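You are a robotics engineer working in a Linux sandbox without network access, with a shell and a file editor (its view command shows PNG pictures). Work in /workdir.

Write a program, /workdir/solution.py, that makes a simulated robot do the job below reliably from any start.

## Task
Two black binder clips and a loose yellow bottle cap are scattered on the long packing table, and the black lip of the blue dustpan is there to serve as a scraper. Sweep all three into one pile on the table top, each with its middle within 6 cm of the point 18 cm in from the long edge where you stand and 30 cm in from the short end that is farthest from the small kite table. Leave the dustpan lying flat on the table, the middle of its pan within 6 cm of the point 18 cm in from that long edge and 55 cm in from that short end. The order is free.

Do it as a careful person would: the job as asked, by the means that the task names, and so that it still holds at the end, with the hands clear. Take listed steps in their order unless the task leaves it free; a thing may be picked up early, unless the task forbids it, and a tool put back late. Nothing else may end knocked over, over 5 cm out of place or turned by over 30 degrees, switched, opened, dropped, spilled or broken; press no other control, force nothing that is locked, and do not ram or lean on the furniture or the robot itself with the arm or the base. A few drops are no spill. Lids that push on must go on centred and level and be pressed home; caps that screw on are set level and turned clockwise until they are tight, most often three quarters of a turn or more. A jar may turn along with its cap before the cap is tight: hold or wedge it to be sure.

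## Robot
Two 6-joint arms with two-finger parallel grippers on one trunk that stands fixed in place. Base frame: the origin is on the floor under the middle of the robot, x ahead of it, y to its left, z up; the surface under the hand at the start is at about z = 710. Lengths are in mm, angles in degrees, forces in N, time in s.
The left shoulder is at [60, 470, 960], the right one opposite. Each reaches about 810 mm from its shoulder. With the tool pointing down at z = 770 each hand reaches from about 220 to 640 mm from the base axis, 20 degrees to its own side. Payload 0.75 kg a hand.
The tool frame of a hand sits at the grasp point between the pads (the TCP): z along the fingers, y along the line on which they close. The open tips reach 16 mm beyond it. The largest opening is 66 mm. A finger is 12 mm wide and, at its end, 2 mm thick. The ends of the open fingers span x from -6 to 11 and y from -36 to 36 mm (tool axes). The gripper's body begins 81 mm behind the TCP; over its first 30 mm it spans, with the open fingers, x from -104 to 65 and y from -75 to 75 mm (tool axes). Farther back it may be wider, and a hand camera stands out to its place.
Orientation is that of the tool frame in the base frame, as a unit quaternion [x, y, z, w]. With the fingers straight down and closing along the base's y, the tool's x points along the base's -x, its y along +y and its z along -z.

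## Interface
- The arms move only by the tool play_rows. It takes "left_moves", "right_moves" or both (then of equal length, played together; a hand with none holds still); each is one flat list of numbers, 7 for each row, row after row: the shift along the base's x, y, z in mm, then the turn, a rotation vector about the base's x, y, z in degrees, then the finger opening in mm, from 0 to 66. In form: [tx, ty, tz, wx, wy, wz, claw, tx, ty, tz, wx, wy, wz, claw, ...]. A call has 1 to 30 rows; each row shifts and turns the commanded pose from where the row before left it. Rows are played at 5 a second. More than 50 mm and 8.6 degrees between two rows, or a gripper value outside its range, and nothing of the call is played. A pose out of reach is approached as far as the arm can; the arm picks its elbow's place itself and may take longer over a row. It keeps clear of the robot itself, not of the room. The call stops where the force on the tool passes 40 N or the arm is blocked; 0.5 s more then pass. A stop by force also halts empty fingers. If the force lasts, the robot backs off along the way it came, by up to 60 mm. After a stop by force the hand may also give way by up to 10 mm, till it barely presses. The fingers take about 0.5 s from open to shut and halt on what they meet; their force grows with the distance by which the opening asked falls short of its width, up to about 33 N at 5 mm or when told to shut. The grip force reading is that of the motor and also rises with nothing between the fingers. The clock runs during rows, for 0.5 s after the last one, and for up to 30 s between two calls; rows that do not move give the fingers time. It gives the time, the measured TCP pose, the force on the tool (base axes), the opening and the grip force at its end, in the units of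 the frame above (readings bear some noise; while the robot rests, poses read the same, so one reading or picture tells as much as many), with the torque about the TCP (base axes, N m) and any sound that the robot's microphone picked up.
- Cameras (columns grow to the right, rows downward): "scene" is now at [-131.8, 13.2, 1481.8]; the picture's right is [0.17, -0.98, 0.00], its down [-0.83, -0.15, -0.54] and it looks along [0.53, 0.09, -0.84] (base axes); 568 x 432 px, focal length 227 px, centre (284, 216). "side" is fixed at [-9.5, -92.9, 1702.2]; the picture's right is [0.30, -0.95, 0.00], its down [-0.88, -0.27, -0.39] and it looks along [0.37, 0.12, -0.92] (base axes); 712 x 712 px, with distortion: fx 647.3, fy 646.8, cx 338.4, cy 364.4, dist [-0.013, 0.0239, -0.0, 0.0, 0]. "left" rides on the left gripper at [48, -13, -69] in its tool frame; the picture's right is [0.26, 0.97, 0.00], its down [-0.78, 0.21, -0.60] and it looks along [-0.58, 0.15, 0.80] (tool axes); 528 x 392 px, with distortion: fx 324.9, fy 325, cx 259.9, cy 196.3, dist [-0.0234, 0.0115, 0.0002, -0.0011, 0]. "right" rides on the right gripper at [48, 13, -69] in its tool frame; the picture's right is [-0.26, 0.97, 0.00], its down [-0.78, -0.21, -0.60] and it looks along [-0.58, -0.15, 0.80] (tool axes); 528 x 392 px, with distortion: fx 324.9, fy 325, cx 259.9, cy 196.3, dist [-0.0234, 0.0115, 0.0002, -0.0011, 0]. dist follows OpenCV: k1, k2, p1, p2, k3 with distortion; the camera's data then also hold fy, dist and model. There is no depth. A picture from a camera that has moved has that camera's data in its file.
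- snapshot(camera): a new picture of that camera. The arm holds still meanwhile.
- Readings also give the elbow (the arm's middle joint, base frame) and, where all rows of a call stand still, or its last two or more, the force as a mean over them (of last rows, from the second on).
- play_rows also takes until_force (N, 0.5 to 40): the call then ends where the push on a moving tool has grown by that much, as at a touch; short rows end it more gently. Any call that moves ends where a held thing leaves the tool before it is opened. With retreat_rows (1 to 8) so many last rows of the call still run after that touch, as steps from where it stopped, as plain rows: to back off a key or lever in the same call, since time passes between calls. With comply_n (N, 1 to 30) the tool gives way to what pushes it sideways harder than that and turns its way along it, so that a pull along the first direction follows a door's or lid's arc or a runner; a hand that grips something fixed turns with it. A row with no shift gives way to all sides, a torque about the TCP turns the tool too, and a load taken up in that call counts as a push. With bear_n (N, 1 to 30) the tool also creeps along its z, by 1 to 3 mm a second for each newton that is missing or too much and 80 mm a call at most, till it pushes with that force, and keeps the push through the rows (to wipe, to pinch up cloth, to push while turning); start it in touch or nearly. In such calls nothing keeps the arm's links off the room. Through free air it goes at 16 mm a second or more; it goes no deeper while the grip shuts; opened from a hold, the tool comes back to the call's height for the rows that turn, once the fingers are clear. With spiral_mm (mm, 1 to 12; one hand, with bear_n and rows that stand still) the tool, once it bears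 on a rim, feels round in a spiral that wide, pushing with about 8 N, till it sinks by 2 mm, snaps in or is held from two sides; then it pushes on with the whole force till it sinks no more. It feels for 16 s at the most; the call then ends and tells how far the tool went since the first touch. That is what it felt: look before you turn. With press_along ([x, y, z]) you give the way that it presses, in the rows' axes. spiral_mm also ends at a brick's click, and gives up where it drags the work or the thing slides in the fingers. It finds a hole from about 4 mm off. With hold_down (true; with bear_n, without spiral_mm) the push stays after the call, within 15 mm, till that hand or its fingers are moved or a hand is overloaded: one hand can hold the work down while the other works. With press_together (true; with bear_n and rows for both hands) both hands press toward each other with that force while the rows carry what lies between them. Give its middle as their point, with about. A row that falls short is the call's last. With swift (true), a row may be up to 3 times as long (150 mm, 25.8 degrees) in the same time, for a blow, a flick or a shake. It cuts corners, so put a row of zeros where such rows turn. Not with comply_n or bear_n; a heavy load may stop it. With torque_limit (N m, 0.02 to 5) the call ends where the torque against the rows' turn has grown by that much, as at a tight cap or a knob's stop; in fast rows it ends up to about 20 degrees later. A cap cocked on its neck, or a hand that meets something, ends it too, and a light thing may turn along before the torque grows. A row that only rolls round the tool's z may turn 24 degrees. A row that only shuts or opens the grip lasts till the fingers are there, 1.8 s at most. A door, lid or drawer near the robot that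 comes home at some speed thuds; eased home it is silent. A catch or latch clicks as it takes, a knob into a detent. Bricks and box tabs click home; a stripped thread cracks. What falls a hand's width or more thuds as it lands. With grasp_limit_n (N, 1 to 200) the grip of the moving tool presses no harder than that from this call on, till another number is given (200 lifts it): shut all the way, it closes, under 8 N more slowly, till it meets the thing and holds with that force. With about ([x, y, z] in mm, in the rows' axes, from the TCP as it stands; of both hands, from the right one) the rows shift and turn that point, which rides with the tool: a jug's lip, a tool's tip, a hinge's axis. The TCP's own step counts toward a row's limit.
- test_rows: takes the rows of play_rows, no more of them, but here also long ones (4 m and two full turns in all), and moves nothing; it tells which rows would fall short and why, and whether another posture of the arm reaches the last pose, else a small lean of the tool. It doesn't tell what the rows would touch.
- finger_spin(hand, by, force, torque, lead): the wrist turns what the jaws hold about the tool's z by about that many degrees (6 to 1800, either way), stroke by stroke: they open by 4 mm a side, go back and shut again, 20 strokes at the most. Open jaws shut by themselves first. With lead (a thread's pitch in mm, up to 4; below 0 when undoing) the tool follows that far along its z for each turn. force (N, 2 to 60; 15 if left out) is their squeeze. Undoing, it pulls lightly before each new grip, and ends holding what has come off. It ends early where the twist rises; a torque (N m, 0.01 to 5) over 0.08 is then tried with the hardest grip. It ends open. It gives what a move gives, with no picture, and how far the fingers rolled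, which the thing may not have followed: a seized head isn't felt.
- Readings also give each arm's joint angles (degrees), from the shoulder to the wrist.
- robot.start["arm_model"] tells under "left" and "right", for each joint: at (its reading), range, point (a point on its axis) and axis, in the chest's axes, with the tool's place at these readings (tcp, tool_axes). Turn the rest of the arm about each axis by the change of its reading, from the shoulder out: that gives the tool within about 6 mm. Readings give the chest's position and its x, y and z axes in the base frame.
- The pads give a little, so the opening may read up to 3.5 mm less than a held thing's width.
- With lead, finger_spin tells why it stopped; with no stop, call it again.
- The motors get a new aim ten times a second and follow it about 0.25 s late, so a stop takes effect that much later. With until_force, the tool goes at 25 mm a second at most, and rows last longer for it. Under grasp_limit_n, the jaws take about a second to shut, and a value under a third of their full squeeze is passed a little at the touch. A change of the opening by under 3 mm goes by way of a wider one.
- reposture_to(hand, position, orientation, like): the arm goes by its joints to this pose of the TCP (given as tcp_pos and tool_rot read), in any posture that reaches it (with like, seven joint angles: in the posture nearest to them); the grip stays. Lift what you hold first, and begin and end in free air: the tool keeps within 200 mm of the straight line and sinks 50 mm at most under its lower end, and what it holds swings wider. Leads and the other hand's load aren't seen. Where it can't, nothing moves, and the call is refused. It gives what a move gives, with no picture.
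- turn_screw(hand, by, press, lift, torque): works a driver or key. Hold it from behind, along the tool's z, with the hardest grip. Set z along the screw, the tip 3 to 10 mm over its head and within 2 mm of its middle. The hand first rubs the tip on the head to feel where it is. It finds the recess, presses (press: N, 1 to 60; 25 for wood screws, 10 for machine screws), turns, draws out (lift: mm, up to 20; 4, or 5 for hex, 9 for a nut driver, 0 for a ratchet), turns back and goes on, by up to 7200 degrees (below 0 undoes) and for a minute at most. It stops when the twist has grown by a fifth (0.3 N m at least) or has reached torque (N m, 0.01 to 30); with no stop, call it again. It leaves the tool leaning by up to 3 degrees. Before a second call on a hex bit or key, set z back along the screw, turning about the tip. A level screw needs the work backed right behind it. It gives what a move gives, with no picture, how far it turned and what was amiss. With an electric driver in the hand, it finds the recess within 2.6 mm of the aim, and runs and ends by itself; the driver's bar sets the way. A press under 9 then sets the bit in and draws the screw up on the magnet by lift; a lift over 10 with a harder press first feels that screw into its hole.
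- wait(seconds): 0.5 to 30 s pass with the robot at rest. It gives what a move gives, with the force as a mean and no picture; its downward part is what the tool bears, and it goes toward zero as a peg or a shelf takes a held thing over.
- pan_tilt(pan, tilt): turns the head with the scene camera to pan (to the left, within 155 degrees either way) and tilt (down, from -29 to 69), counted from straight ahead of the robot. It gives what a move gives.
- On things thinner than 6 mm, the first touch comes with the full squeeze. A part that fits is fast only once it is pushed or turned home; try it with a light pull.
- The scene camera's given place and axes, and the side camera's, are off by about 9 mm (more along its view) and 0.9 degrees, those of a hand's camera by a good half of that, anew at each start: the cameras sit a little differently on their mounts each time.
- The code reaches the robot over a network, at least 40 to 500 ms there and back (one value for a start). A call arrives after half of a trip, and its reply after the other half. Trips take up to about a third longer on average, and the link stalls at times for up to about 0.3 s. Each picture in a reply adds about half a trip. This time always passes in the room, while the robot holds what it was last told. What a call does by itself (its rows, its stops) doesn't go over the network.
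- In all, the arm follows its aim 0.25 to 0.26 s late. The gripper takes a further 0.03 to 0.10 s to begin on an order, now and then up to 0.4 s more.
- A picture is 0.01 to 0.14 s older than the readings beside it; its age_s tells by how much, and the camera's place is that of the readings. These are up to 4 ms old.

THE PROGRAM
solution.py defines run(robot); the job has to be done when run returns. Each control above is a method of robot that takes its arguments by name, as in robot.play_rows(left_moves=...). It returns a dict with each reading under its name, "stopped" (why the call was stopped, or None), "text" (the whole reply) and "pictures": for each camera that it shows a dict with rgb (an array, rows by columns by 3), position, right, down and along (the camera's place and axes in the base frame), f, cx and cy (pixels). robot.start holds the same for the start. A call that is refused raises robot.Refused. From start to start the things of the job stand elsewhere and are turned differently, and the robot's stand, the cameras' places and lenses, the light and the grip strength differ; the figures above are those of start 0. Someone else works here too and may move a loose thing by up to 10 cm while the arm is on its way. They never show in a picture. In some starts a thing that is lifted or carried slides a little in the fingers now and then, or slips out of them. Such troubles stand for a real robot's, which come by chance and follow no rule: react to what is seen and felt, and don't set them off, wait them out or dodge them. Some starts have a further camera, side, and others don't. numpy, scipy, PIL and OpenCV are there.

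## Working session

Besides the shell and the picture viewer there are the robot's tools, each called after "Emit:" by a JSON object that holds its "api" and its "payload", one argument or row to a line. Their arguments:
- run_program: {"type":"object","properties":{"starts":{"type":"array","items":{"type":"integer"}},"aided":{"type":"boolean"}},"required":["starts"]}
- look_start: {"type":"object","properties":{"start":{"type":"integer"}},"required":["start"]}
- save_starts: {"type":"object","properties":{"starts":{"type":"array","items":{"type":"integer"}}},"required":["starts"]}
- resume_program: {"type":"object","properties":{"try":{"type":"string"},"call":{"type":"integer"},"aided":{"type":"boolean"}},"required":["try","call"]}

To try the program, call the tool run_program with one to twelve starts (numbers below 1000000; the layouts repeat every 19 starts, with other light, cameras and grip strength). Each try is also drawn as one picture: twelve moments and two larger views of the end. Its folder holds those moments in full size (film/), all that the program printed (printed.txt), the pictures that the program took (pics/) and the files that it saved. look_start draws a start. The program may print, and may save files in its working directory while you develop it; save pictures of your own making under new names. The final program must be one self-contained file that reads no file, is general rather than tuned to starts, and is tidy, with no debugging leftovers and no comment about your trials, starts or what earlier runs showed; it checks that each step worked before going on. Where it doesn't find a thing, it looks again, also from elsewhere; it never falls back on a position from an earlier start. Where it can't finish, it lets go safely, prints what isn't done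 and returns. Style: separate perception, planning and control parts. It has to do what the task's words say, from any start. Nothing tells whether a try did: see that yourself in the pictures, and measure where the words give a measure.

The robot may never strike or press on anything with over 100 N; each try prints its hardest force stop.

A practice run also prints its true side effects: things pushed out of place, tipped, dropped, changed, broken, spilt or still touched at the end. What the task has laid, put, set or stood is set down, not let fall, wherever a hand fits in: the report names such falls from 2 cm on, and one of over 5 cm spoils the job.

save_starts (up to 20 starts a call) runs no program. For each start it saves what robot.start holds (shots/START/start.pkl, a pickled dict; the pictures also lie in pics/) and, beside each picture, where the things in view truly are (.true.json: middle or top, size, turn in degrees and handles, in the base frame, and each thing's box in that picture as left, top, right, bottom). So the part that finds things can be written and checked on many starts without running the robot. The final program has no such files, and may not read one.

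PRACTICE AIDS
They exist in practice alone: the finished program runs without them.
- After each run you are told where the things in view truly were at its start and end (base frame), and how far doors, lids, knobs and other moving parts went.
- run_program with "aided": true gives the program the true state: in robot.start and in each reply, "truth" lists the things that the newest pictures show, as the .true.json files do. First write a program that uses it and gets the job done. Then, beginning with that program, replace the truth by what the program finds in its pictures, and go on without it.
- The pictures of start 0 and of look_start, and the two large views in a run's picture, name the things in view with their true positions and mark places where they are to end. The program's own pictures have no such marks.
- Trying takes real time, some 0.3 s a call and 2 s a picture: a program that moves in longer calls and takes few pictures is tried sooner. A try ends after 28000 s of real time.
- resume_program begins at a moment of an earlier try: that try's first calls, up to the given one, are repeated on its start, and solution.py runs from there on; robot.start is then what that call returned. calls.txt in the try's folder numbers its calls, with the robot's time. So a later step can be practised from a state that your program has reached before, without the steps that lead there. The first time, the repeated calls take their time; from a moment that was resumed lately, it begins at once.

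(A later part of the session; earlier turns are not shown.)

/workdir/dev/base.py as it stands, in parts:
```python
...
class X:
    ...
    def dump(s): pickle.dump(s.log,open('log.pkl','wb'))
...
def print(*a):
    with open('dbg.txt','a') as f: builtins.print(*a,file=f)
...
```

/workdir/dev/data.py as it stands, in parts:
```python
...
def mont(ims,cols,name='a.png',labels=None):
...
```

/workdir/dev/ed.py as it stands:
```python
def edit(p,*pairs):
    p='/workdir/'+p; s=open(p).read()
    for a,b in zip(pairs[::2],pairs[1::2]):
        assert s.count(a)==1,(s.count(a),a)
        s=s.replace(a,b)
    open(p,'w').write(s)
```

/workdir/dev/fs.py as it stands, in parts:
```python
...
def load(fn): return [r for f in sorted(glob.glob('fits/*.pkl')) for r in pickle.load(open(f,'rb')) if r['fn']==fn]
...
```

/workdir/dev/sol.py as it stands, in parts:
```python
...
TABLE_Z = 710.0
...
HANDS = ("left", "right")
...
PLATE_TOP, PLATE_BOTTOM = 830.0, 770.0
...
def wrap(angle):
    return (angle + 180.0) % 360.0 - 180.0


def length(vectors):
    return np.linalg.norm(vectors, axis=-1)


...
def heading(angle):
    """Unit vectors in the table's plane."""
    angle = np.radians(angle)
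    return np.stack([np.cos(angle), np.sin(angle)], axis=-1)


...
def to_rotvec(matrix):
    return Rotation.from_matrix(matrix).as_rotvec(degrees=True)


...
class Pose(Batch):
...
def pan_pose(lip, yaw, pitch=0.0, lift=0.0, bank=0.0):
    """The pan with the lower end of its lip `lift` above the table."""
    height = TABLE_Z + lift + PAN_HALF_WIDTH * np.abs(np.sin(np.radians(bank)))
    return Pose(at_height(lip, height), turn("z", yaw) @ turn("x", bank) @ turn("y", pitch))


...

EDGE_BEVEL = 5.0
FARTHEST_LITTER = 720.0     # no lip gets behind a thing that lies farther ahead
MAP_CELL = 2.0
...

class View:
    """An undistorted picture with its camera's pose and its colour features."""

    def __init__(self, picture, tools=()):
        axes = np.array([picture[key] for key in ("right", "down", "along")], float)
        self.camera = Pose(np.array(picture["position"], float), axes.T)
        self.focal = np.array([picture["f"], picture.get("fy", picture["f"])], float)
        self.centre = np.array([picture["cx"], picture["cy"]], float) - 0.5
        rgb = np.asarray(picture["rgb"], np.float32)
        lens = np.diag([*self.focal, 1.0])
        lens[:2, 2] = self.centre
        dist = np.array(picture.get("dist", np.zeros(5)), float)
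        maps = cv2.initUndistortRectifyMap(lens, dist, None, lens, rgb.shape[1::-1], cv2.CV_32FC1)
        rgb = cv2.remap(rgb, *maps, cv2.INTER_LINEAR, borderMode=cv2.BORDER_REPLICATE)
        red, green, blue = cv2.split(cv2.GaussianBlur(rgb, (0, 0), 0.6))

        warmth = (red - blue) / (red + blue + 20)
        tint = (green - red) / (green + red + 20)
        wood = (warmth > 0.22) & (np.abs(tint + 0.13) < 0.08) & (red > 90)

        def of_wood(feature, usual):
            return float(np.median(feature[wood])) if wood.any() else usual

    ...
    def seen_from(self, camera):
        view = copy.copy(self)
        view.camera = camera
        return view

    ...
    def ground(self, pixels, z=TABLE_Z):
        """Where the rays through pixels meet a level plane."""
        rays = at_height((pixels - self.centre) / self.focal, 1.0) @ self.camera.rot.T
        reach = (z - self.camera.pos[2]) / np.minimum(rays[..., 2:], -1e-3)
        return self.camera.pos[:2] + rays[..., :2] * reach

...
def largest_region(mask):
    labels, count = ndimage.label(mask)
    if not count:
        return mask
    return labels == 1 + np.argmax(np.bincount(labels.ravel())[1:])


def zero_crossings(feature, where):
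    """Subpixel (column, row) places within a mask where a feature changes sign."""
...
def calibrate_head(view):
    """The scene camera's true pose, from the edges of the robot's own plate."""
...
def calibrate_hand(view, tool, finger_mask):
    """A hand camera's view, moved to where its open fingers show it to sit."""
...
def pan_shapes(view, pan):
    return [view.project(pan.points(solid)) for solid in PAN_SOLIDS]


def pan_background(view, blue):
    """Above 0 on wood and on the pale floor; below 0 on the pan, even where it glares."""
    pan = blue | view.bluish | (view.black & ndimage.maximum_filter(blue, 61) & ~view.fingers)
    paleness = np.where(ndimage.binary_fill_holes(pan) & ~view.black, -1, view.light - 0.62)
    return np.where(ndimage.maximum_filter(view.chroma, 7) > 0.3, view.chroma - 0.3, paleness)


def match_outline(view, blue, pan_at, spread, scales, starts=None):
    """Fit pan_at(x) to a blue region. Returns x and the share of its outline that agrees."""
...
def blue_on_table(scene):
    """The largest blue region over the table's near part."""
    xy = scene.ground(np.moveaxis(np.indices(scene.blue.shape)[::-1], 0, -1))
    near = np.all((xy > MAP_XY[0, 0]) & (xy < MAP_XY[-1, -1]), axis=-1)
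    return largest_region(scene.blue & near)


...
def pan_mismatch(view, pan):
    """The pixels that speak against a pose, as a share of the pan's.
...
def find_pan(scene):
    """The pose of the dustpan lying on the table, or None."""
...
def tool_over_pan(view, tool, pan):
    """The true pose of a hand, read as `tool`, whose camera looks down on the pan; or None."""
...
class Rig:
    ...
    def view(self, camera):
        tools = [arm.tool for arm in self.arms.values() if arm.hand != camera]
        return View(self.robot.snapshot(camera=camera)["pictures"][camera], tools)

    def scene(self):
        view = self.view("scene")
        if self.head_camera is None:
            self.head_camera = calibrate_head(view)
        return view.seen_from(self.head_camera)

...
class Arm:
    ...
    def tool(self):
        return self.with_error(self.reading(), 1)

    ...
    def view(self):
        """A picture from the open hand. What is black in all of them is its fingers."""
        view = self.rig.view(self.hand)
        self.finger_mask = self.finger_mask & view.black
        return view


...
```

```bash
cd /workdir && ls runs/028_start760009/pics | grep png | tr '\n' ' '; echo; ls runs/028_start760011/pics | grep png | tr '\n' ' '; cat runs/028_start760009/pics/005_scene.json; head -20 runs/028_start760011/calls.txt | cut -c1-200; cat dev/panfit.py dev/mkset.py dev/data.py
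```

```text
000_left.png 000_right.png 000_scene.png 000_side.png 005_scene.png 006_left.png 007_scene.png 009_scene.png 012_scene.png 013_right.png 016_scene.png 021_scene.png 023_scene.png 032_scene.png 036_scene.png 045_scene.png 047_scene.png 049_scene.png 050_scene.png 052_scene.png 054_scene.png 
000_left.png 000_right.png 000_scene.png 000_side.png 005_scene.png 006_left.png 007_scene.png 009_scene.png 010_right.png 012_scene.png 013_right.png 015_scene.png 017_scene.png 018_right.png 020_scene.png 021_right.png 023_scene.png 025_scene.png 026_right.png 028_scene.png 029_right.png 031_scene.png 033_scene.png 034_right.png 036_scene.png 037_right.png 039_scene.png 041_scene.png 042_right.png 044_scene.png 045_right.png 047_scene.png 049_scene.png 050_right.png 052_scene.png 053_right.png 055_scene.png 057_scene.png 058_right.png 060_scene.png 061_right.png 063_scene.png 065_scene.png 066_right.png 068_scene.png 069_right.png 071_scene.png 073_scene.png 074_right.png 076_scene.png 077_right.png 079_scene.png 081_scene.png 082_right.png 085_scene.png 090_scene.png 092_scene.png 100_scene.png 102_scene.png 104_scene.png 112_scene.png 114_scene.png 116_scene.png 124_scene.png 126_scene.png 127_left.png 130_scene.png 134_scene.png 136_scene.png 144_scene.png 146_scene.png 148_scene.png 156_scene.png {"position": [-142.5, 0.1, 1471.2], "right": [0.0015, -1.0, 0.0], "down": [-0.914, -0.0013, -0.4057], "along": [0.4057, 0.0006, -0.914], "f": 253.8, "cx": 284.0, "cy": 216.0, "age_s": 0.083}1 3.9 s play_rows
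2 7.9 s play_rows
3 9.3 s pan_tilt
4 9.5 s snapshot
5 10.0 s snapshot
6 10.4 s snapshot
7 13.6 s play_rows
8 13.8 s snapshot
9 14.1 s snapshot
10 15.9 s play_rows
11 16.1 s snapshot
12 16.4 s snapshot
13 19.0 s play_rows
14 19.2 s snapshot
15 22.5 s play_rows
16 22.9 s snapshot
17 23.1 s snapshot
18 25.1 s play_rows
19 25.3 s snapshot
20 25.7 s snapshot
import cal
from v1 import *
from data import *
from base import Rz
import builtins; print=builtins.print
np.set_printoptions(suppress=True,precision=1,linewidth=200)
S=cal.S; PL=np.array([169.3,-233.6,580.5,850.5]); obs=[]
for k in S:
  e=cal.calib(cal.View(S[k]['scene_ahead']),PL)[0]
  for n in('scene_ahead','right_pre','right_peek'):
    v=View(S[k][n]); t=[t for t in S[k][n]['truth'] if t['name']=='dustpan']
    if not t: continue
    if n[0]=='s': v=v.corrected(e)
    r,g,b=v.rgb.transpose(2,0,1); warm=(r-b)/(r+b+20); blue=(warm<-.08)&(b>50)
    lab,_=ndimage.label(blue); c=np.bincount(lab.ravel()); c[0]=0
    if c.max()<1000: continue
    blue=lab==c.argmax()
    px=crossings(r-b-25); px=px[at(ndimage.binary_dilation(blue,iterations=2),px)]; px=px[::max(1,len(px)//150)]
    obs.append((k,n,v,px,t[0]))
def model(m):
    x1,w1,h1,x2,w2,x3,w3,h3,x4,w4,r0,r1,z0,z1,xe,xm=m
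    body=[[x,s*w,z] for x,w,z in((x1,w1,h1),(x2,w2,0),(x3,w3,h3),(x4,w4,0)) for s in(-1,1)]
    B=np.array(body); a=np.arange(8)*np.pi/4
    ring=lambda x,r,z:np.c_[np.full(8,x),r*np.cos(a),z+r*np.sin(a)]
    return [B[[0,1,2,3,6,7]],B[0::2],B[1::2],np.vstack([ring(x1,r0,z0),ring(xm,r1,z1),ring(xe,4,z1)])]
def polys(o,m,e):
    t=o[4]; R=Rz(t['yaw']); v=o[2].corrected(e)
    return [v.project((p+[171.5,0,0])@R.T+[*t['centre'][:2],710]) for p in model(m)]
sg=lambda o:np.array([1,1,1,.05,.05,.05]) if o[1][0]=='s' else np.array([5,5,5,2,2,2.])
m=np.array([-215,122,55,-205,116,-5,120,12,0,115,11,12,49,49,-343,-330.]); E=np.zeros((len(obs),6))
f1=lambda o,m,e:np.r_[odist(o[3],polys(o,m,e)),e/sg(o)]
for i,o in enumerate(obs): E[i]=least_squares(lambda e:f1(o,m,e),E[i],loss='soft_l1').x
from scipy.sparse import lil_matrix
N=[len(o[3])+6 for o in obs]; J=lil_matrix((sum(N),len(m)+E.size)); J[:,:len(m)]=1
for i,a in enumerate(np.cumsum([0]+N[:-1])): J[a:a+N[i],len(m)+6*i:len(m)+6*i+6]=1
M=len(m)
r=least_squares(lambda x:np.concatenate([f1(o,x[:M],x[M+6*i:M+6*i+6]) for i,o in enumerate(obs)]),np.r_[m,E.ravel()],jac_sparsity=J,loss='soft_l1',max_nfev=150,x_scale='jac')
m=r.x[:M];E=r.x[M:].reshape(-1,6); print(m,r.cost)
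for n in('scene_ahead','right_pre','right_peek'):
    I=[i for i,o in enumerate(obs) if o[1]==n]; print(n,E[I].mean(0),E[I].std(0),np.median([np.median(abs(f1(obs[i],m,E[i]))) for i in I]))
mont([draw(o[2],polys(o,m,e),o[3]) for o,e in list(zip(obs,E))[:9]],3)
# collects scene pictures with truth from aided runs
from sol import *
from data import *
import pickle,glob,sys
out=[]
for d in sorted(sum([glob.glob('/workdir/runs/'+a) for a in sys.argv[1:]],[])):
    s=int(d.split('start')[1]); L=pickle.load(open(d+'/log.pkl','rb')); cam=None; seen=set()
    for i,(n,kw,l,h) in enumerate(L):
        if n=='play_rows': last=l
        if n=='snapshot' and kw['camera']=='scene' and l.get('truth'):
            p=l['pictures']['scene']
            if cam is None: cam=calibrate_head(View(p)); last=L[0][2]
            key=tuple(np.round(np.r_[last['left_tcp_pos'],last['right_tcp_pos']]/25))+tuple(np.round(np.ravel([t['centre'] for t in l['truth'] if t['name'] in('lid','binder clip','dustpan')])/8))
            if key in seen: continue
            seen.add(key); out.append(dict(run=d.split('/')[-1],i=i,s=s,p=p,cam=(cam.pos,cam.rot),truth=l['truth'],held=h,tcp=(last['left_tcp_pos'],last['right_tcp_pos'])))
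for k,D in survey().items():
    p=D['scene_ahead']; cam=calibrate_head(View(p)); out.append(dict(run='survey',i=k,s=k,p=p,cam=(cam.pos,cam.rot),truth=p['truth'],held=None,tcp=None))
pickle.dump(out,open('set.pkl','wb')); print(len(out))
import pickle,glob,numpy as np,cv2
XE=[220,170,220,220,170,220,220,170,220,220,170,220,220,220,220,270,170,120,220]
YE=[440,340,340,440,390,440,540,390,390,390,390,390,440,440,340,490,390,440,440]
def survey():
    out={}
    for d in sorted(glob.glob('/workdir/runs/009_*')+glob.glob('/workdir/runs/010_*'),key=lambda d:int(d.split('start')[1])):
        s=int(d.split('start')[1]); L=pickle.load(open(d+'/log.pkl','rb')); D={}; last=None
        for tag,l in L:
            if tag.startswith('snap_'):
                c=tag.split('_')[1]; D[tag[5:]]=dict(l['pictures'][c],truth=l.get('truth'),reading=last)
            else: last=l
        D['start']=L[0][1]; D['xe']=XE[s%19]; D['ye']=YE[s%19]; out[s]=D
    return out
def mont(ims,cols,name='a.png',labels=None):
    h=max(i.shape[0] for i in ims); w=max(i.shape[1] for i in ims); o=[]
    for k,i in enumerate(ims):
        c=np.zeros((h+2,w+2,3),np.uint8); c[:i.shape[0],:i.shape[1]]=i if i.ndim==3 else i[...,None]
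        if labels is not None: cv2.putText(c,str(labels[k]),(3,14),0,.5,(0,255,0),1)
        o.append(c)
    while len(o)%cols: o.append(o[0]*0)
    cv2.imwrite('/workdir/pics/'+name,np.vstack([np.hstack(o[i:i+cols]) for i in range(0,len(o),cols)])[...,::-1])
```

View /workdir/runs/028_start760009/film.png

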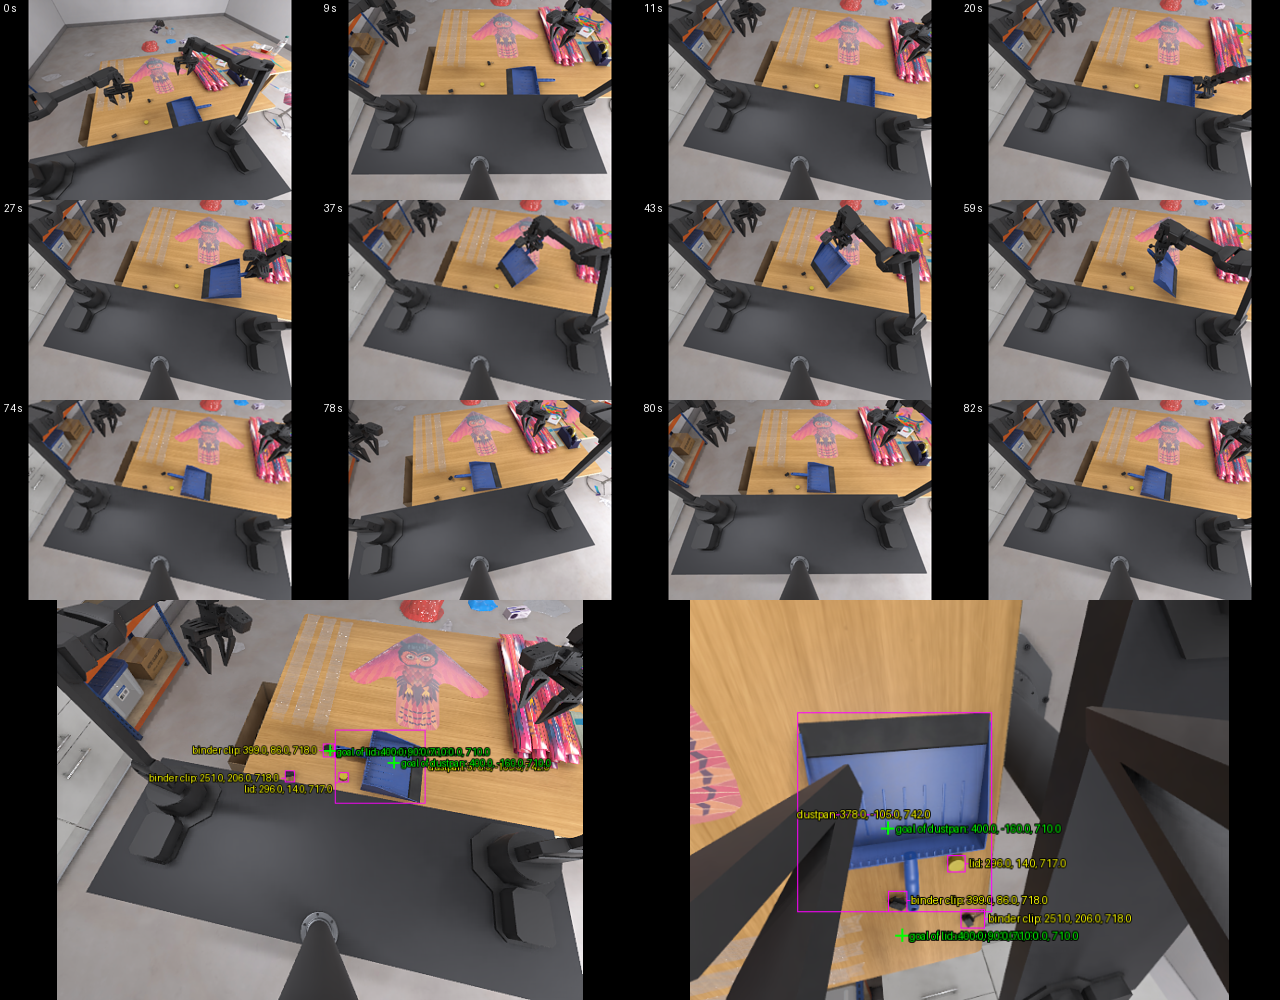

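```bash
cd /workdir/dev && cat > rp.py <<'E'
from sol import *
import json,sys
from PIL import Image
from data import mont
def pic(run,n):
    p=json.load(open(f'/workdir/runs/{run}/pics/{n}.json')); p['rgb']=np.array(Image.open(f'/workdir/runs/{run}/pics/{n}.png').convert('RGB')); return p
def show(p,v,pan,px,k=5):
    sh=pan_shapes(v,pan); c=np.vstack(sh); lo=np.maximum(c.min(0).astype(int)-12,0); hi=c.max(0).astype(int)+12
    im=cv2.resize(p['rgb'][lo[1]:hi[1],lo[0]:hi[0]],None,fx=k,fy=k,interpolation=cv2.INTER_CUBIC)
    T=lambda q:np.round((q-lo+0.5)*k-0.5).astype(np.int32)
    for s in sh: cv2.polylines(im,[cv2.convexHull(T(s))],True,(0,255,0),1)
    for q in T(px): cv2.circle(im,q.tolist(),1,(255,0,0),-1)
    return im
if __name__=='__main__':
    ims=[]
    for n in sys.argv[2:]:
        p=pic(sys.argv[1],n+'_scene'); v=View(p); c=calibrate_head(v); print(n,'cal',((c.pos-v.camera.pos)@c.rot).round(1),to_rotvec(c.rot@v.camera.rot.T).round(2)); scene=v.seen_from(c)
        blue=blue_on_table(scene); middle=scene.ground(np.argwhere(blue).mean(0)[::-1],TABLE_Z+20); R=[]
        for yaw in range(0,360,30):
            pan_at=lambda x:pan_pose(middle+x[:2]+145*heading(yaw+x[2]),wrap(yaw+x[2]))
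            x,share=match_outline(scene,blue,pan_at,[40,40,20],(5,0.7)); R.append((share,pan_mismatch(scene,pan_at(x)),pan_at(x)))
        R.sort(key=lambda r:3*r[1]-r[0]); print(blue.sum(),[(round(r[0],2),round(float(r[1]),3),round(float(r[2].yaw))) for r in R[:6]])
        ims.append(show(p,scene,R[0][2],zero_crossings(pan_background(scene,blue),ndimage.binary_dilation(blue,iterations=2))))
    mont(ims,2)
E
python3 rp.py 028_start760009 007 009 045 049
```

```text
007 cal [ 0.5 -1.9 -2.1] [-0.14  0.11 -0.18]
3979 [(0.0, 0.488, -120), (0.0, 0.505, -150), (0.0, 0.512, -90), (0.0, 0.532, -180), (0.0, 0.542, 150), (0.0, 0.558, 120)]
009 cal [ 0.8 -1.3 -2.4] [-0.17  0.01 -0.2 ]
4228 [(0.96, 0.0, 87), (0.96, 0.0, 87), (0.27, 0.118, 140), (0.41, 0.166, -72), (0.41, 0.166, -72), (0.27, 0.128, 138)]
045 cal [ 0.  -1.4 -2.3] [-0.2   0.   -0.19]
3600 [(0.0, 0.484, -120), (0.0, 0.49, -150), (0.0, 0.525, -90), (0.0, 0.53, 150), (0.0, 0.533, -180), (0.0, 0.56, 120)]
049 cal [ 0.1 -0.4 -2.9] [-0.11 -0.01 -0.19]
4430 [(0.0, 0.478, -120), (0.0, 0.485, -150), (0.0, 0.511, -90), (0.0, 0.514, -180), (0.0, 0.521, 150), (0.0, 0.529, 120)]
```

View /workdir/pics/a.png

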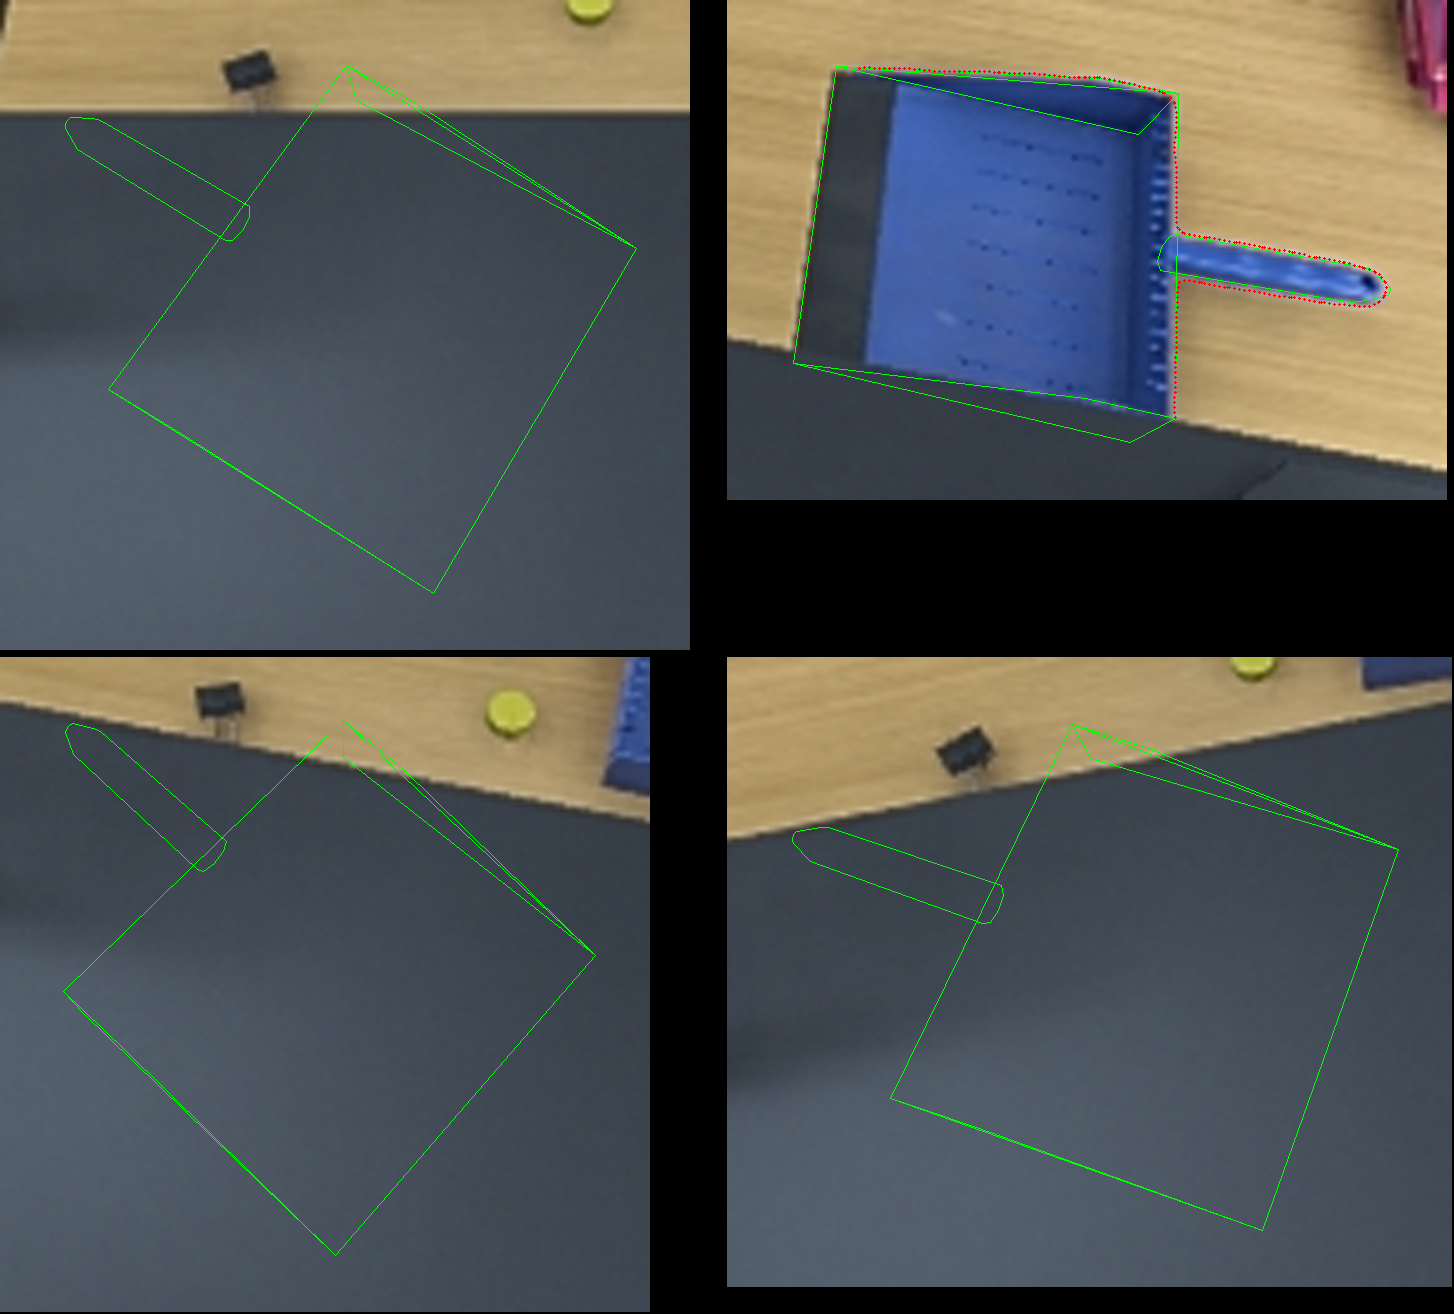

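```bash
cd /workdir/dev && cat > wb.py <<'E'
from rp import *
import glob,os
R=[];seen=set()
for d in sorted(glob.glob('../runs/0*_start*')):
    s=int(d.split('start')[1])
    if int(d[8:11])<16 or s in seen or not os.path.exists(d+'/pics/005_scene.png'): continue
    seen.add(s); p=pic(d[8:],'005_scene'); v=View(p); rgb=cv2.GaussianBlur(p['rgb'].astype(np.float32),(0,0),0.6)
    wood=(abs(v.warmth-1)<.2)&(abs(v.greenness)<.03)&(v.light>.6)
    xy=v.ground(np.moveaxis(np.indices(wood.shape)[::-1],0,-1),PLATE_TOP); pl=(abs(xy[...,0])<130)&(abs(xy[...,1])<280)
    r,g,b=rgb.transpose(2,0,1); pan=largest_region(((r-b)/(r+b+20)<-.2)&(xy[...,0]>170)&(xy[...,0]<520))
    R.append([s,*np.median(rgb[wood],0),*np.median(rgb[pl],0),*np.median(rgb[pan],0)])
R=np.array(R); np.set_printoptions(suppress=True,precision=3,linewidth=150)
L=lambda k:np.log(R[:,[k,k+2]]/R[:,[k+1]])
W,P,B=L(1),L(4),L(7); print(len(R)); print('wood',np.exp(W.mean(0)),W.std(0),'plate',np.exp(P.mean(0)),P.std(0),'pan',np.exp(B.mean(0)),B.std(0))
print('plate-wood',(P-W).std(0),'pan-wood',(B-W).std(0), 'pan-plate',(B-P).std(0))
for k in (0,1): print(np.polyfit(W[:,k],P[:,k],1))
c=P[:,1]-P[:,0]; e=c-(W[:,1]-W[:,0]); e-=e.mean()-c.mean(); print('b/r plate',c.mean(),c.std(),'balanced',e.std(),e.min(),e.max())
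o=np.argsort(c); print(np.c_[R.round(),c,e][np.r_[o[:5],o[-7:]]])
E
python3 wb.py; python3 - <<'E'
from rp import *
ims=[]
for n in ('000','010','013'):
    p=pic('028_start760011',n+'_right'); v=View(p); m=np.zeros_like(p['rgb']); m[v.bluish]=(0,160,160); m[v.blue]=(0,0,255); m[v.black&~v.bluish]=(128,128,128); ims+=[p['rgb'],m]
mont(ims,2)
E
```

```text
138
wood [1.326 0.619] [0.034 0.033] plate [1.018 1.026] [0.038 0.032] pan [0.79  1.595] [0.037 0.031]
plate-wood [0.006 0.008] pan-wood [0.015 0.017] pan-plate [0.015 0.012]
[ 1.113 -0.297]
[0.942 0.477]
b/r plate 0.008105106430938567 0.06584281361144931 balanced 0.011557195290791418 -0.028710285996083607 0.048839097813939136
[[  9516.       206.       136.        78.        68.        58.        55.        58.        65.       101.        -0.222     -0.016]
 [570016.       184.       125.        70.        62.        54.        51.        53.        62.        93.        -0.206      0.   ]
 [  3801.       215.       154.        90.        74.        69.        67.        82.        97.       147.        -0.111     -0.002]
 [380002.       193.       137.        81.        68.        63.        61.        61.        75.       117.        -0.099      0.01 ]
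 [  5717.       180.       129.        77.        59.        55.        54.        58.        70.       107.        -0.087     -0.001]
 [380012.       176.       141.        92.        60.        63.        68.        56.        76.       125.         0.128      0.021]
 [  3813.       218.       175.       117.        77.        80.        88.        70.        96.       163.         0.141      0.   ]
 [380009.       185.       147.        99.        65.        68.        75.        60.        81.       138.         0.146      0.013]
 [  9502.       185.       151.       101.        62.        66.        72.        58.        79.       135.         0.161      0.003]
 [380011.       202.       164.       111.        71.        76.        84.        67.        90.       154.         0.164      0.002]
 [  1909.       197.       167.       109.        66.        74.        80.        63.        92.       154.         0.184      0.019]
 [760009.       181.       156.       108.        62.        71.        81.        59.        86.       151.         0.264      0.02 ]]
```

View /workdir/pics/a.png

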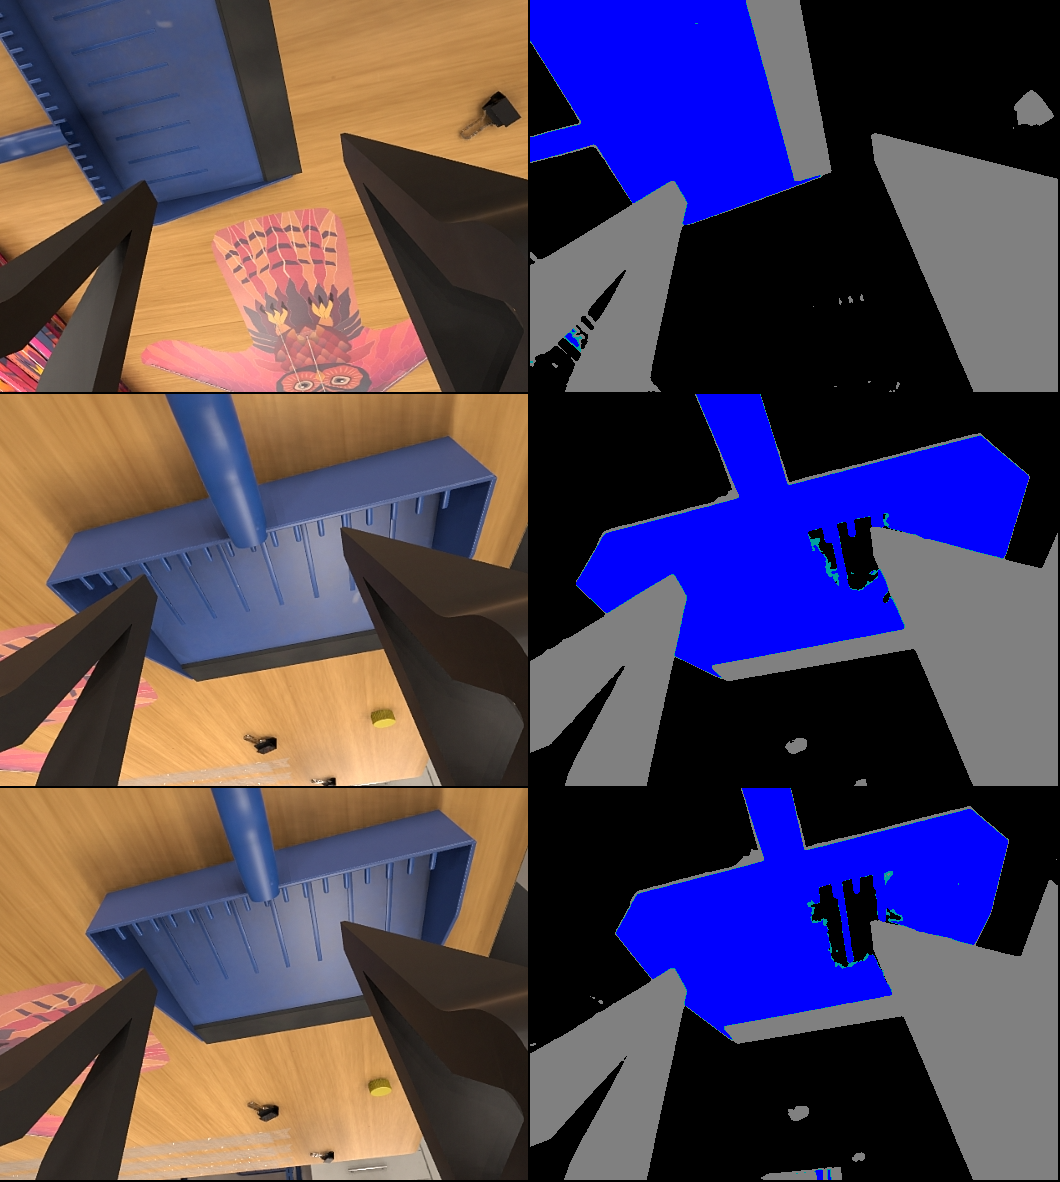

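```bash
cd /workdir/dev && cp sol.py sol_old.py && python3 - <<'E'
from ed import edit
edit('src/10_perception.py',
"""EDGE_BEVEL = 5.0
""","""WOOD_HUE = np.float32([1.326, 1.0, 0.619])      # the table's red, green and blue over its green
EDGE_BEVEL = 5.0
""",
'''class View:
''','''def white_balanced(rgb):
    """A picture without the colour cast that the table's wood shows in it."""
    cast = (rgb + 1) / (rgb[..., 1:2] + 1) / WOOD_HUE
    wood = np.all(np.abs(np.log(cast)) < 0.22, axis=-1) & (rgb[..., 0] > 90) & (rgb[..., 0] < 245)
    return rgb / np.median(cast[wood], axis=0) if wood.mean() > 0.02 else rgb


class View:
''',
"cv2.split(cv2.GaussianBlur(rgb, (0, 0), 0.6))","cv2.split(white_balanced(cv2.GaussianBlur(rgb, (0, 0), 0.6)))",
"    pan = blue | view.bluish | (view.black & ndimage.maximum_filter(blue, 61) & ~view.fingers)",
"    pan = blue | view.bluish | (view.black & ndimage.maximum_filter(blue, 61))")
E
./build.sh; cat > wb2.py <<'E'
from rp import *
import glob,os,collections
D=collections.defaultdict(list)
for f in sorted(glob.glob('../runs/02[1-8]_*/pics/*_left.png')+glob.glob('../runs/02[1-8]_*/pics/*_right.png')):
    run,n=f.split('/')[2],os.path.basename(f)[:-4]; p=pic(run,n); rgb=cv2.GaussianBlur(p['rgb'].astype(np.float32),(0,0),0.6)
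    c=np.log(rgb.mean((0,1))/white_balanced(rgb).mean((0,1))); D[run,n[4:]].append((c[2]-c[0],(c[0]+c[2])/2,p['position'][2],n))
print('first',np.mean([v[0][0] for v in D.values()]),np.std([v[0][0] for v in D.values()]))
for name,sel in (('over',lambda z:z<1000),('look',lambda z:z>=1000)):
    e=np.array([(x[0]-v[0][0],x[1]-v[0][1]) for v in D.values() for x in v[1:] if sel(x[2])]); print(name,len(e),np.percentile(e,[0,5,50,95,100],axis=0).T.round(3))
E
python3 wb2.py; for f in tl.py tp.py tf.py t.py; do echo "--- $f"; cat $f; done; grep -l top_ *.py; ls -la *.pkl
```

```text
first 0.0028839188 0.056163758
over 280 [[-0.045 -0.026  0.005  0.054  0.111]
 [-0.009 -0.002  0.011  0.024  0.039]]
look 204 [[-0.041 -0.019  0.032  0.046  0.057]
 [-0.011 -0.007  0.011  0.016  0.019]]
--- tl.py
from sol import *
from data import *
import pickle,sys
from multiprocessing import Pool
S=pickle.load(open('set.pkl','rb'))
def one(e):
    v=View(e['p']).seen_from(Pose(*e['cam'])); tb=Table(np.array([XE[e['s']%19],YE[e['s']%19]]),0.)
    F=find_litter(v,tb); T=[('cap' if t['name']=='lid' else 'clip',np.array(t['centre'][:2])) for t in e['truth'] if t['name'] in('lid','binder clip')]
    from scipy.optimize import linear_sum_assignment as A
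    C=np.array([[min(length(f.xy-t[1]),40) if f.kind==t[0] else 40 for t in T] for f in F]).reshape(len(F),len(T)); a,b=A(C); ok=C[a,b]<32
    def crop(xy):
        c=v.project(at_height(xy,718.)); return cv2.resize(cv2.getRectSubPix(np.array(e['p']['rgb']),(44,44),tuple(c)),None,fx=3,fy=3,interpolation=cv2.INTER_CUBIC),'%d/%d'%(e['s'],e['i'])
    return ok.sum(),[crop(f.xy) for i,f in enumerate(F) if i not in a[ok]],[crop(t[1]) for i,t in enumerate(T) if i not in b[ok] and (v.sample(v.warmth,at_height(t[1]+np.moveaxis(np.indices((21,21))-10,0,-1)*3,718.))>0.6).mean()>0.55]
R=Pool(8).map(one,S); fp=sum([r[1] for r in R],[]); ms=sum([r[2] for r in R],[])
print('hits',sum(r[0] for r in R),'false',len(fp),'miss',len(ms))
X=fp+[(np.zeros((132,132,3),np.uint8),'')]*(-len(fp)%14)+ms
mont([x[0] for x in X[:140]],14,labels=[x[1] for x in X])
--- tp.py
from sol import *
from data import *
import time
np.set_printoptions(suppress=True,precision=1,linewidth=200)
S=survey(); ims=[]
def tool(l,h): return Pose(np.array(l[h+'_tcp_pos']),Rotation.from_quat(l[h+'_tool_rot']).as_matrix())
for k,D in S.items():
    t0=time.time(); v=View(D['scene_ahead']); v=v.seen_from(calibrate_head(v)); tb=find_short_end(v); L=find_litter(v,tb); t1=time.time()
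    T=D['scene_ahead']['truth']; tr=[np.array(t['centre'][:2]) for t in T if t['name'] in('lid','binder clip')]
    pan=find_pan(v); tp=[t for t in T if t['name']=='dustpan'][0]; t2=time.time()
    out=[]
    for n in('left_park','right_peek'):
        r=register(View(D[n]),tb,L,False)
        out.append(None if r is None else ((r[1].place(180,300)-[D['xe']+180,D['ye']-300]).round(),[s.kind[1]+'%d'%min(length(s.xy-t) for t in tr) for s in find_litter(*r)]))
    t3=time.time()
    tl=tool(D['right_pre']['reading'],'right'); pv=View(D['right_pre']); tt=tool_over_pan(calibrate_hand(pv,tl,pv.black&View(D['start']['pictures']['right']).black),tl,pan); t4=time.time()
    print(k,'%.1f'%tb.yaw,[s.kind[1]+'%d'%min(length(s.xy-t) for t in tr) for s in L],*out,'pan',pan.point([-171.5,0,0])[:2]-tp['centre'][:2],'%.1f'%wrap(pan.yaw-tp['yaw']),'tool',*([tt.pos-tl.pos,to_rotvec(tt.rot@tl.rot.T)] if tt else []))
    c=find_clutter(v,Table(np.array([D['xe'],D['ye']]),0),L,pan)
    o=np.dstack([v.top_view(D['scene_ahead']['rgb'][...,i]) for i in range(3)]).astype(np.uint8); o[c^ndimage.binary_erosion(c)]=(0,255,0); ims.append(o[::-1,::-1][:330,30:600])
print(np.diff([t0,t1,t2,t3,t4])*1000)
mont(ims[:12],3,labels=list(S))
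--- tf.py
from sol import *
from data import *
import pickle,sys
from multiprocessing import Pool
np.set_printoptions(suppress=True,precision=2,linewidth=200)
S=pickle.load(open('set.pkl','rb'))
def one(e):
    view=View(e['p']).seen_from(Pose(*e['cam'])); tb=Table(np.array([XE[e['s']%19],YE[e['s']%19]]),0.)
    T=np.array([t['centre'][:2] for t in e['truth'] if t['name'] in('binder clip',)]+[[0,0]])
    light, chroma, warmth, greenness, blue = (view.top_view(feature, LITTER_Z) for feature in (view.light, view.chroma, view.warmth, view.greenness, view.blue))
    shade = np.clip(ndimage.grey_closing(light, 35), 0.5, 1.0)
    light, chroma = light / shade, chroma / shade
    pan = ndimage.binary_dilation(ndimage.binary_opening(blue > 0.5, iterations=2), iterations=3)
    dark = ((light < 0.52) | (chroma < 0.22)) & ~pan
    wood=(chroma > 0.5) & (greenness > -0.045); around = ndimage.uniform_filter(1.0 * wood, 45); out=[]
    for c in small_regions(dark,120,130):
        xy=MAP_XY[c].mean(0)
        if xy[0]>720 or tb.inset(xy)<-10: continue
        m=np.zeros_like(dark); m[c]=1; ring=ndimage.binary_dilation(m,iterations=8)&~ndimage.binary_dilation(m,iterations=4)
        slant = length(xy - view.camera.pos[:2]) / (view.camera.pos[2] - LITTER_Z)
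        P=MAP_XY[c]; n=(length(T[:,None]-P).min(1)<12).sum()
        out.append([n,e['s'],e['i'],*xy,len(c[0])*4,len(c[0])*4-300*slant,np.linalg.svd(P-xy)[1][0]/len(P)**.5,1-np.percentile(light[c],10),np.percentile(warmth[c],25),np.percentile(chroma[c],25),around[c].mean(),wood[ring].mean(),(chroma[ring]>.4).mean()])
    return out
R=np.array(sum(Pool(2).map(one,S),[])); np.save('feat',R)
print('n s i x y area area- spread black warm chroma around ring ring2')
for n in(1,2): print(n,(R[:,0]==n).sum()); print(np.percentile(R[R[:,0]==n][:,5:],[0,1,5,50,95,99,100],axis=0))
F=R[(R[:,0]==0)&(R[:,8]>.5)&(R[:,12]>.3)]; print(len(F)); print(F[np.argsort(-F[:,12])][:30,1:])
print(R[(R[:,1]==2)&(R[:,2]==17)&(R[:,12]>.3)])
--- t.py
from sol import *
import sol
from data import *
np.set_printoptions(suppress=True,precision=1,linewidth=200)
S=survey(); ims=[]; lab=[]
def tool(l,h): return Pose(np.array(l[h+'_tcp_pos']),Rotation.from_quat(l[h+'_tool_rot']).as_matrix())
mo=sol.match_outline
def m2(view,blue,pan_at,*a):
    x,s=mo(view,blue,pan_at,*a); m2.last=(view,blue,pan_at(x),x,s); return x,s
sol.match_outline=m2
for k,D in S.items():
    v=View(D['scene_ahead']); v=v.seen_from(calibrate_head(v)); pan=find_pan(v)
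    tl=tool(D['right_pre']['reading'],'right'); pv=View(D['right_pre']); tt=tool_over_pan(calibrate_hand(pv,tl,pv.black&View(D['start']['pictures']['right']).black),tl,pan)
    view,blue,p,x,s=m2.last; print(k,x,'%.2f'%s)
    if s<0.75:
        o=D['right_pre']['rgb'].copy(); o[blue^ndimage.binary_erosion(blue)]=(255,255,0)
        for sh in pan_shapes(view,p): cv2.polylines(o,[cv2.convexHull(sh.astype(np.int32))],True,(0,255,0))
        ims.append(o); lab.append(k)
mont(ims[:6],3,labels=lab)
base.py
ends.py
low.py
plate.py
seq.py
sol.py
sol_old.py
solution_v5_plain.py
solution_v7_plain.py
tf.py
tp.py
wrap.py
-rw-r--r-- 1 agent agent 236142761 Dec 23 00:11 hc.pkl
-rw-r--r-- 1 agent agent  44205973 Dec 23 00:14 hd.pkl
-rw-r--r-- 1 agent agent 296547044 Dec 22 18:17 set.pkl
-rw-r--r-- 1 agent agent     18577 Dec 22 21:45 top_A.pkl
-rw-r--r-- 1 agent agent     18577 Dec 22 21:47 top_B.pkl
-rw-r--r-- 1 agent agent     18577 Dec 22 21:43 top_new.pkl
-rw-r--r-- 1 agent agent     18577 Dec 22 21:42 top_old.pkl
-rw-r--r-- 1 agent agent 157683964 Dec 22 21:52 wires.pkl
-rw-r--r-- 1 agent agent  21894465 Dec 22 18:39 worlds.pkl
```

Emit:
{"api": "save_starts", "payload": {
  "starts": [760009,760011]
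}}

```text
shots/760009: start.pkl, pics/000_scene.true.json, pics/000_right.true.json, pics/000_left.true.json, pics/000_side.true.json
shots/760011: start.pkl, pics/000_scene.true.json, pics/000_right.true.json, pics/000_left.true.json, pics/000_side.true.json
```

```bash
cd /workdir/dev && cat > reg.py <<'E'
import sol as N, sol_old as O
from rp import *
import pickle,glob,os
from multiprocessing import Pool
def grab(d):
    L=pickle.load(open(d+'/log.pkl','rb')); out=[]; pics={h:[L[0][2]['pictures'][h]] for h in HANDS}; last=L[0][2]; clear=None
    for n,(name,kw,l,h) in enumerate(L):
        if name=='play_rows': last=l
        if name!='snapshot': continue
        c=kw['camera']; p=l['pictures'][c]
        if c=='scene':
            if h is None and min(last['left_tcp_pos'][2],last['right_tcp_pos'][2])>1000: clear=p
        else:
            pics[c].append(p)
            if last[c+'_tcp_pos'][2]<900 and len(out)<4: out.append((d[8:],n,c,clear,pics[c][:2]+pics[c][-1:],last[c+'_tcp_pos'],Rotation.from_quat(last[c+'_tool_rot']).as_matrix()))
    return out
def extra(run,s,clear,names):
    st=pickle.load(open(f'../shots/{s}/start.pkl','rb')); c0=View(st['pictures']['right']).camera; R0=Rotation.from_quat(st['right_tool_rot']).as_matrix()
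    for n in names:
        p=pic(run,n+'_right'); c=View(p).camera; D=c.rot@c0.rot.T
        yield run,int(n),'right',pic(run,clear+'_scene'),[st['pictures']['right'],p],c.pos+D@(st['right_tcp_pos']-c0.pos),D@R0
def one(a):
    M=O if sys.argv[1]=='old' else N
    run,n,hand,clear,pics,p,R=a; tool=M.Pose(np.array(p),R); shares=[]; mo=M.match_outline
    def m2(*x):
        r=mo(*x); shares.append(r[1]); return r
    M.match_outline=m2
    try:
        v=M.View(clear); v=v.seen_from(M.calibrate_head(v)); pan=M.find_pan(v); s0=max(shares); shares.clear()
        if pan is None: return run,n,None,s0,None,0
        mask=np.all([M.View(q).black for q in pics],0)
        t=M.tool_over_pan(M.calibrate_hand(M.View(pics[-1]),tool,mask),tool,pan)
        return run,n,np.r_[pan.pos[:2],pan.yaw],s0,None if t is None else t.pos-tool.pos,max(shares)
    finally: M.match_outline=mo
if __name__=='__main__':
    np.set_printoptions(suppress=True,precision=2)
    with Pool(2) as P:
        if not os.path.exists('reg.pkl'):
            S=sum(P.map(grab,sorted(d for d in glob.glob('../runs/0*') if os.path.exists(d+'/log.pkl') and int(d[8:11])>=16)),[])
            S+=list(extra('028_start760011',760011,'007',['010','013','018','021']))+list(extra('028_start760009',760009,'007',['013']))
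            pickle.dump(S,open('reg.pkl','wb'))
        R=P.map(one,pickle.load(open('reg.pkl','rb')),4)
    pickle.dump(R,open('reg_%s.pkl'%sys.argv[1],'wb'))
    print(len(R),'pan share',np.percentile([r[3] for r in R],[0,1,5,50]),'over share',np.percentile([r[5] for r in R],[0,1,5,50]),'none',sum(r[4] is None for r in R))
    if sys.argv[1]!='old':
        for a,b in zip(pickle.load(open('reg_old.pkl','rb')),R):
            if a[4] is None or b[4] is None or length(a[4]-b[4])>2.5 or b[5]<0.88 or length(a[2][:2]-b[2][:2])>1.5: print(a,'\n    ',b[2:])
E
time timeout 570 python3 reg.py old
```

```text
285 pan share [0.   0.89 0.93 0.97] over share [0.   0.7  0.9  0.96] none 8
real	4m7.914s
user	7m57.857s
sys	0m5.177s
```

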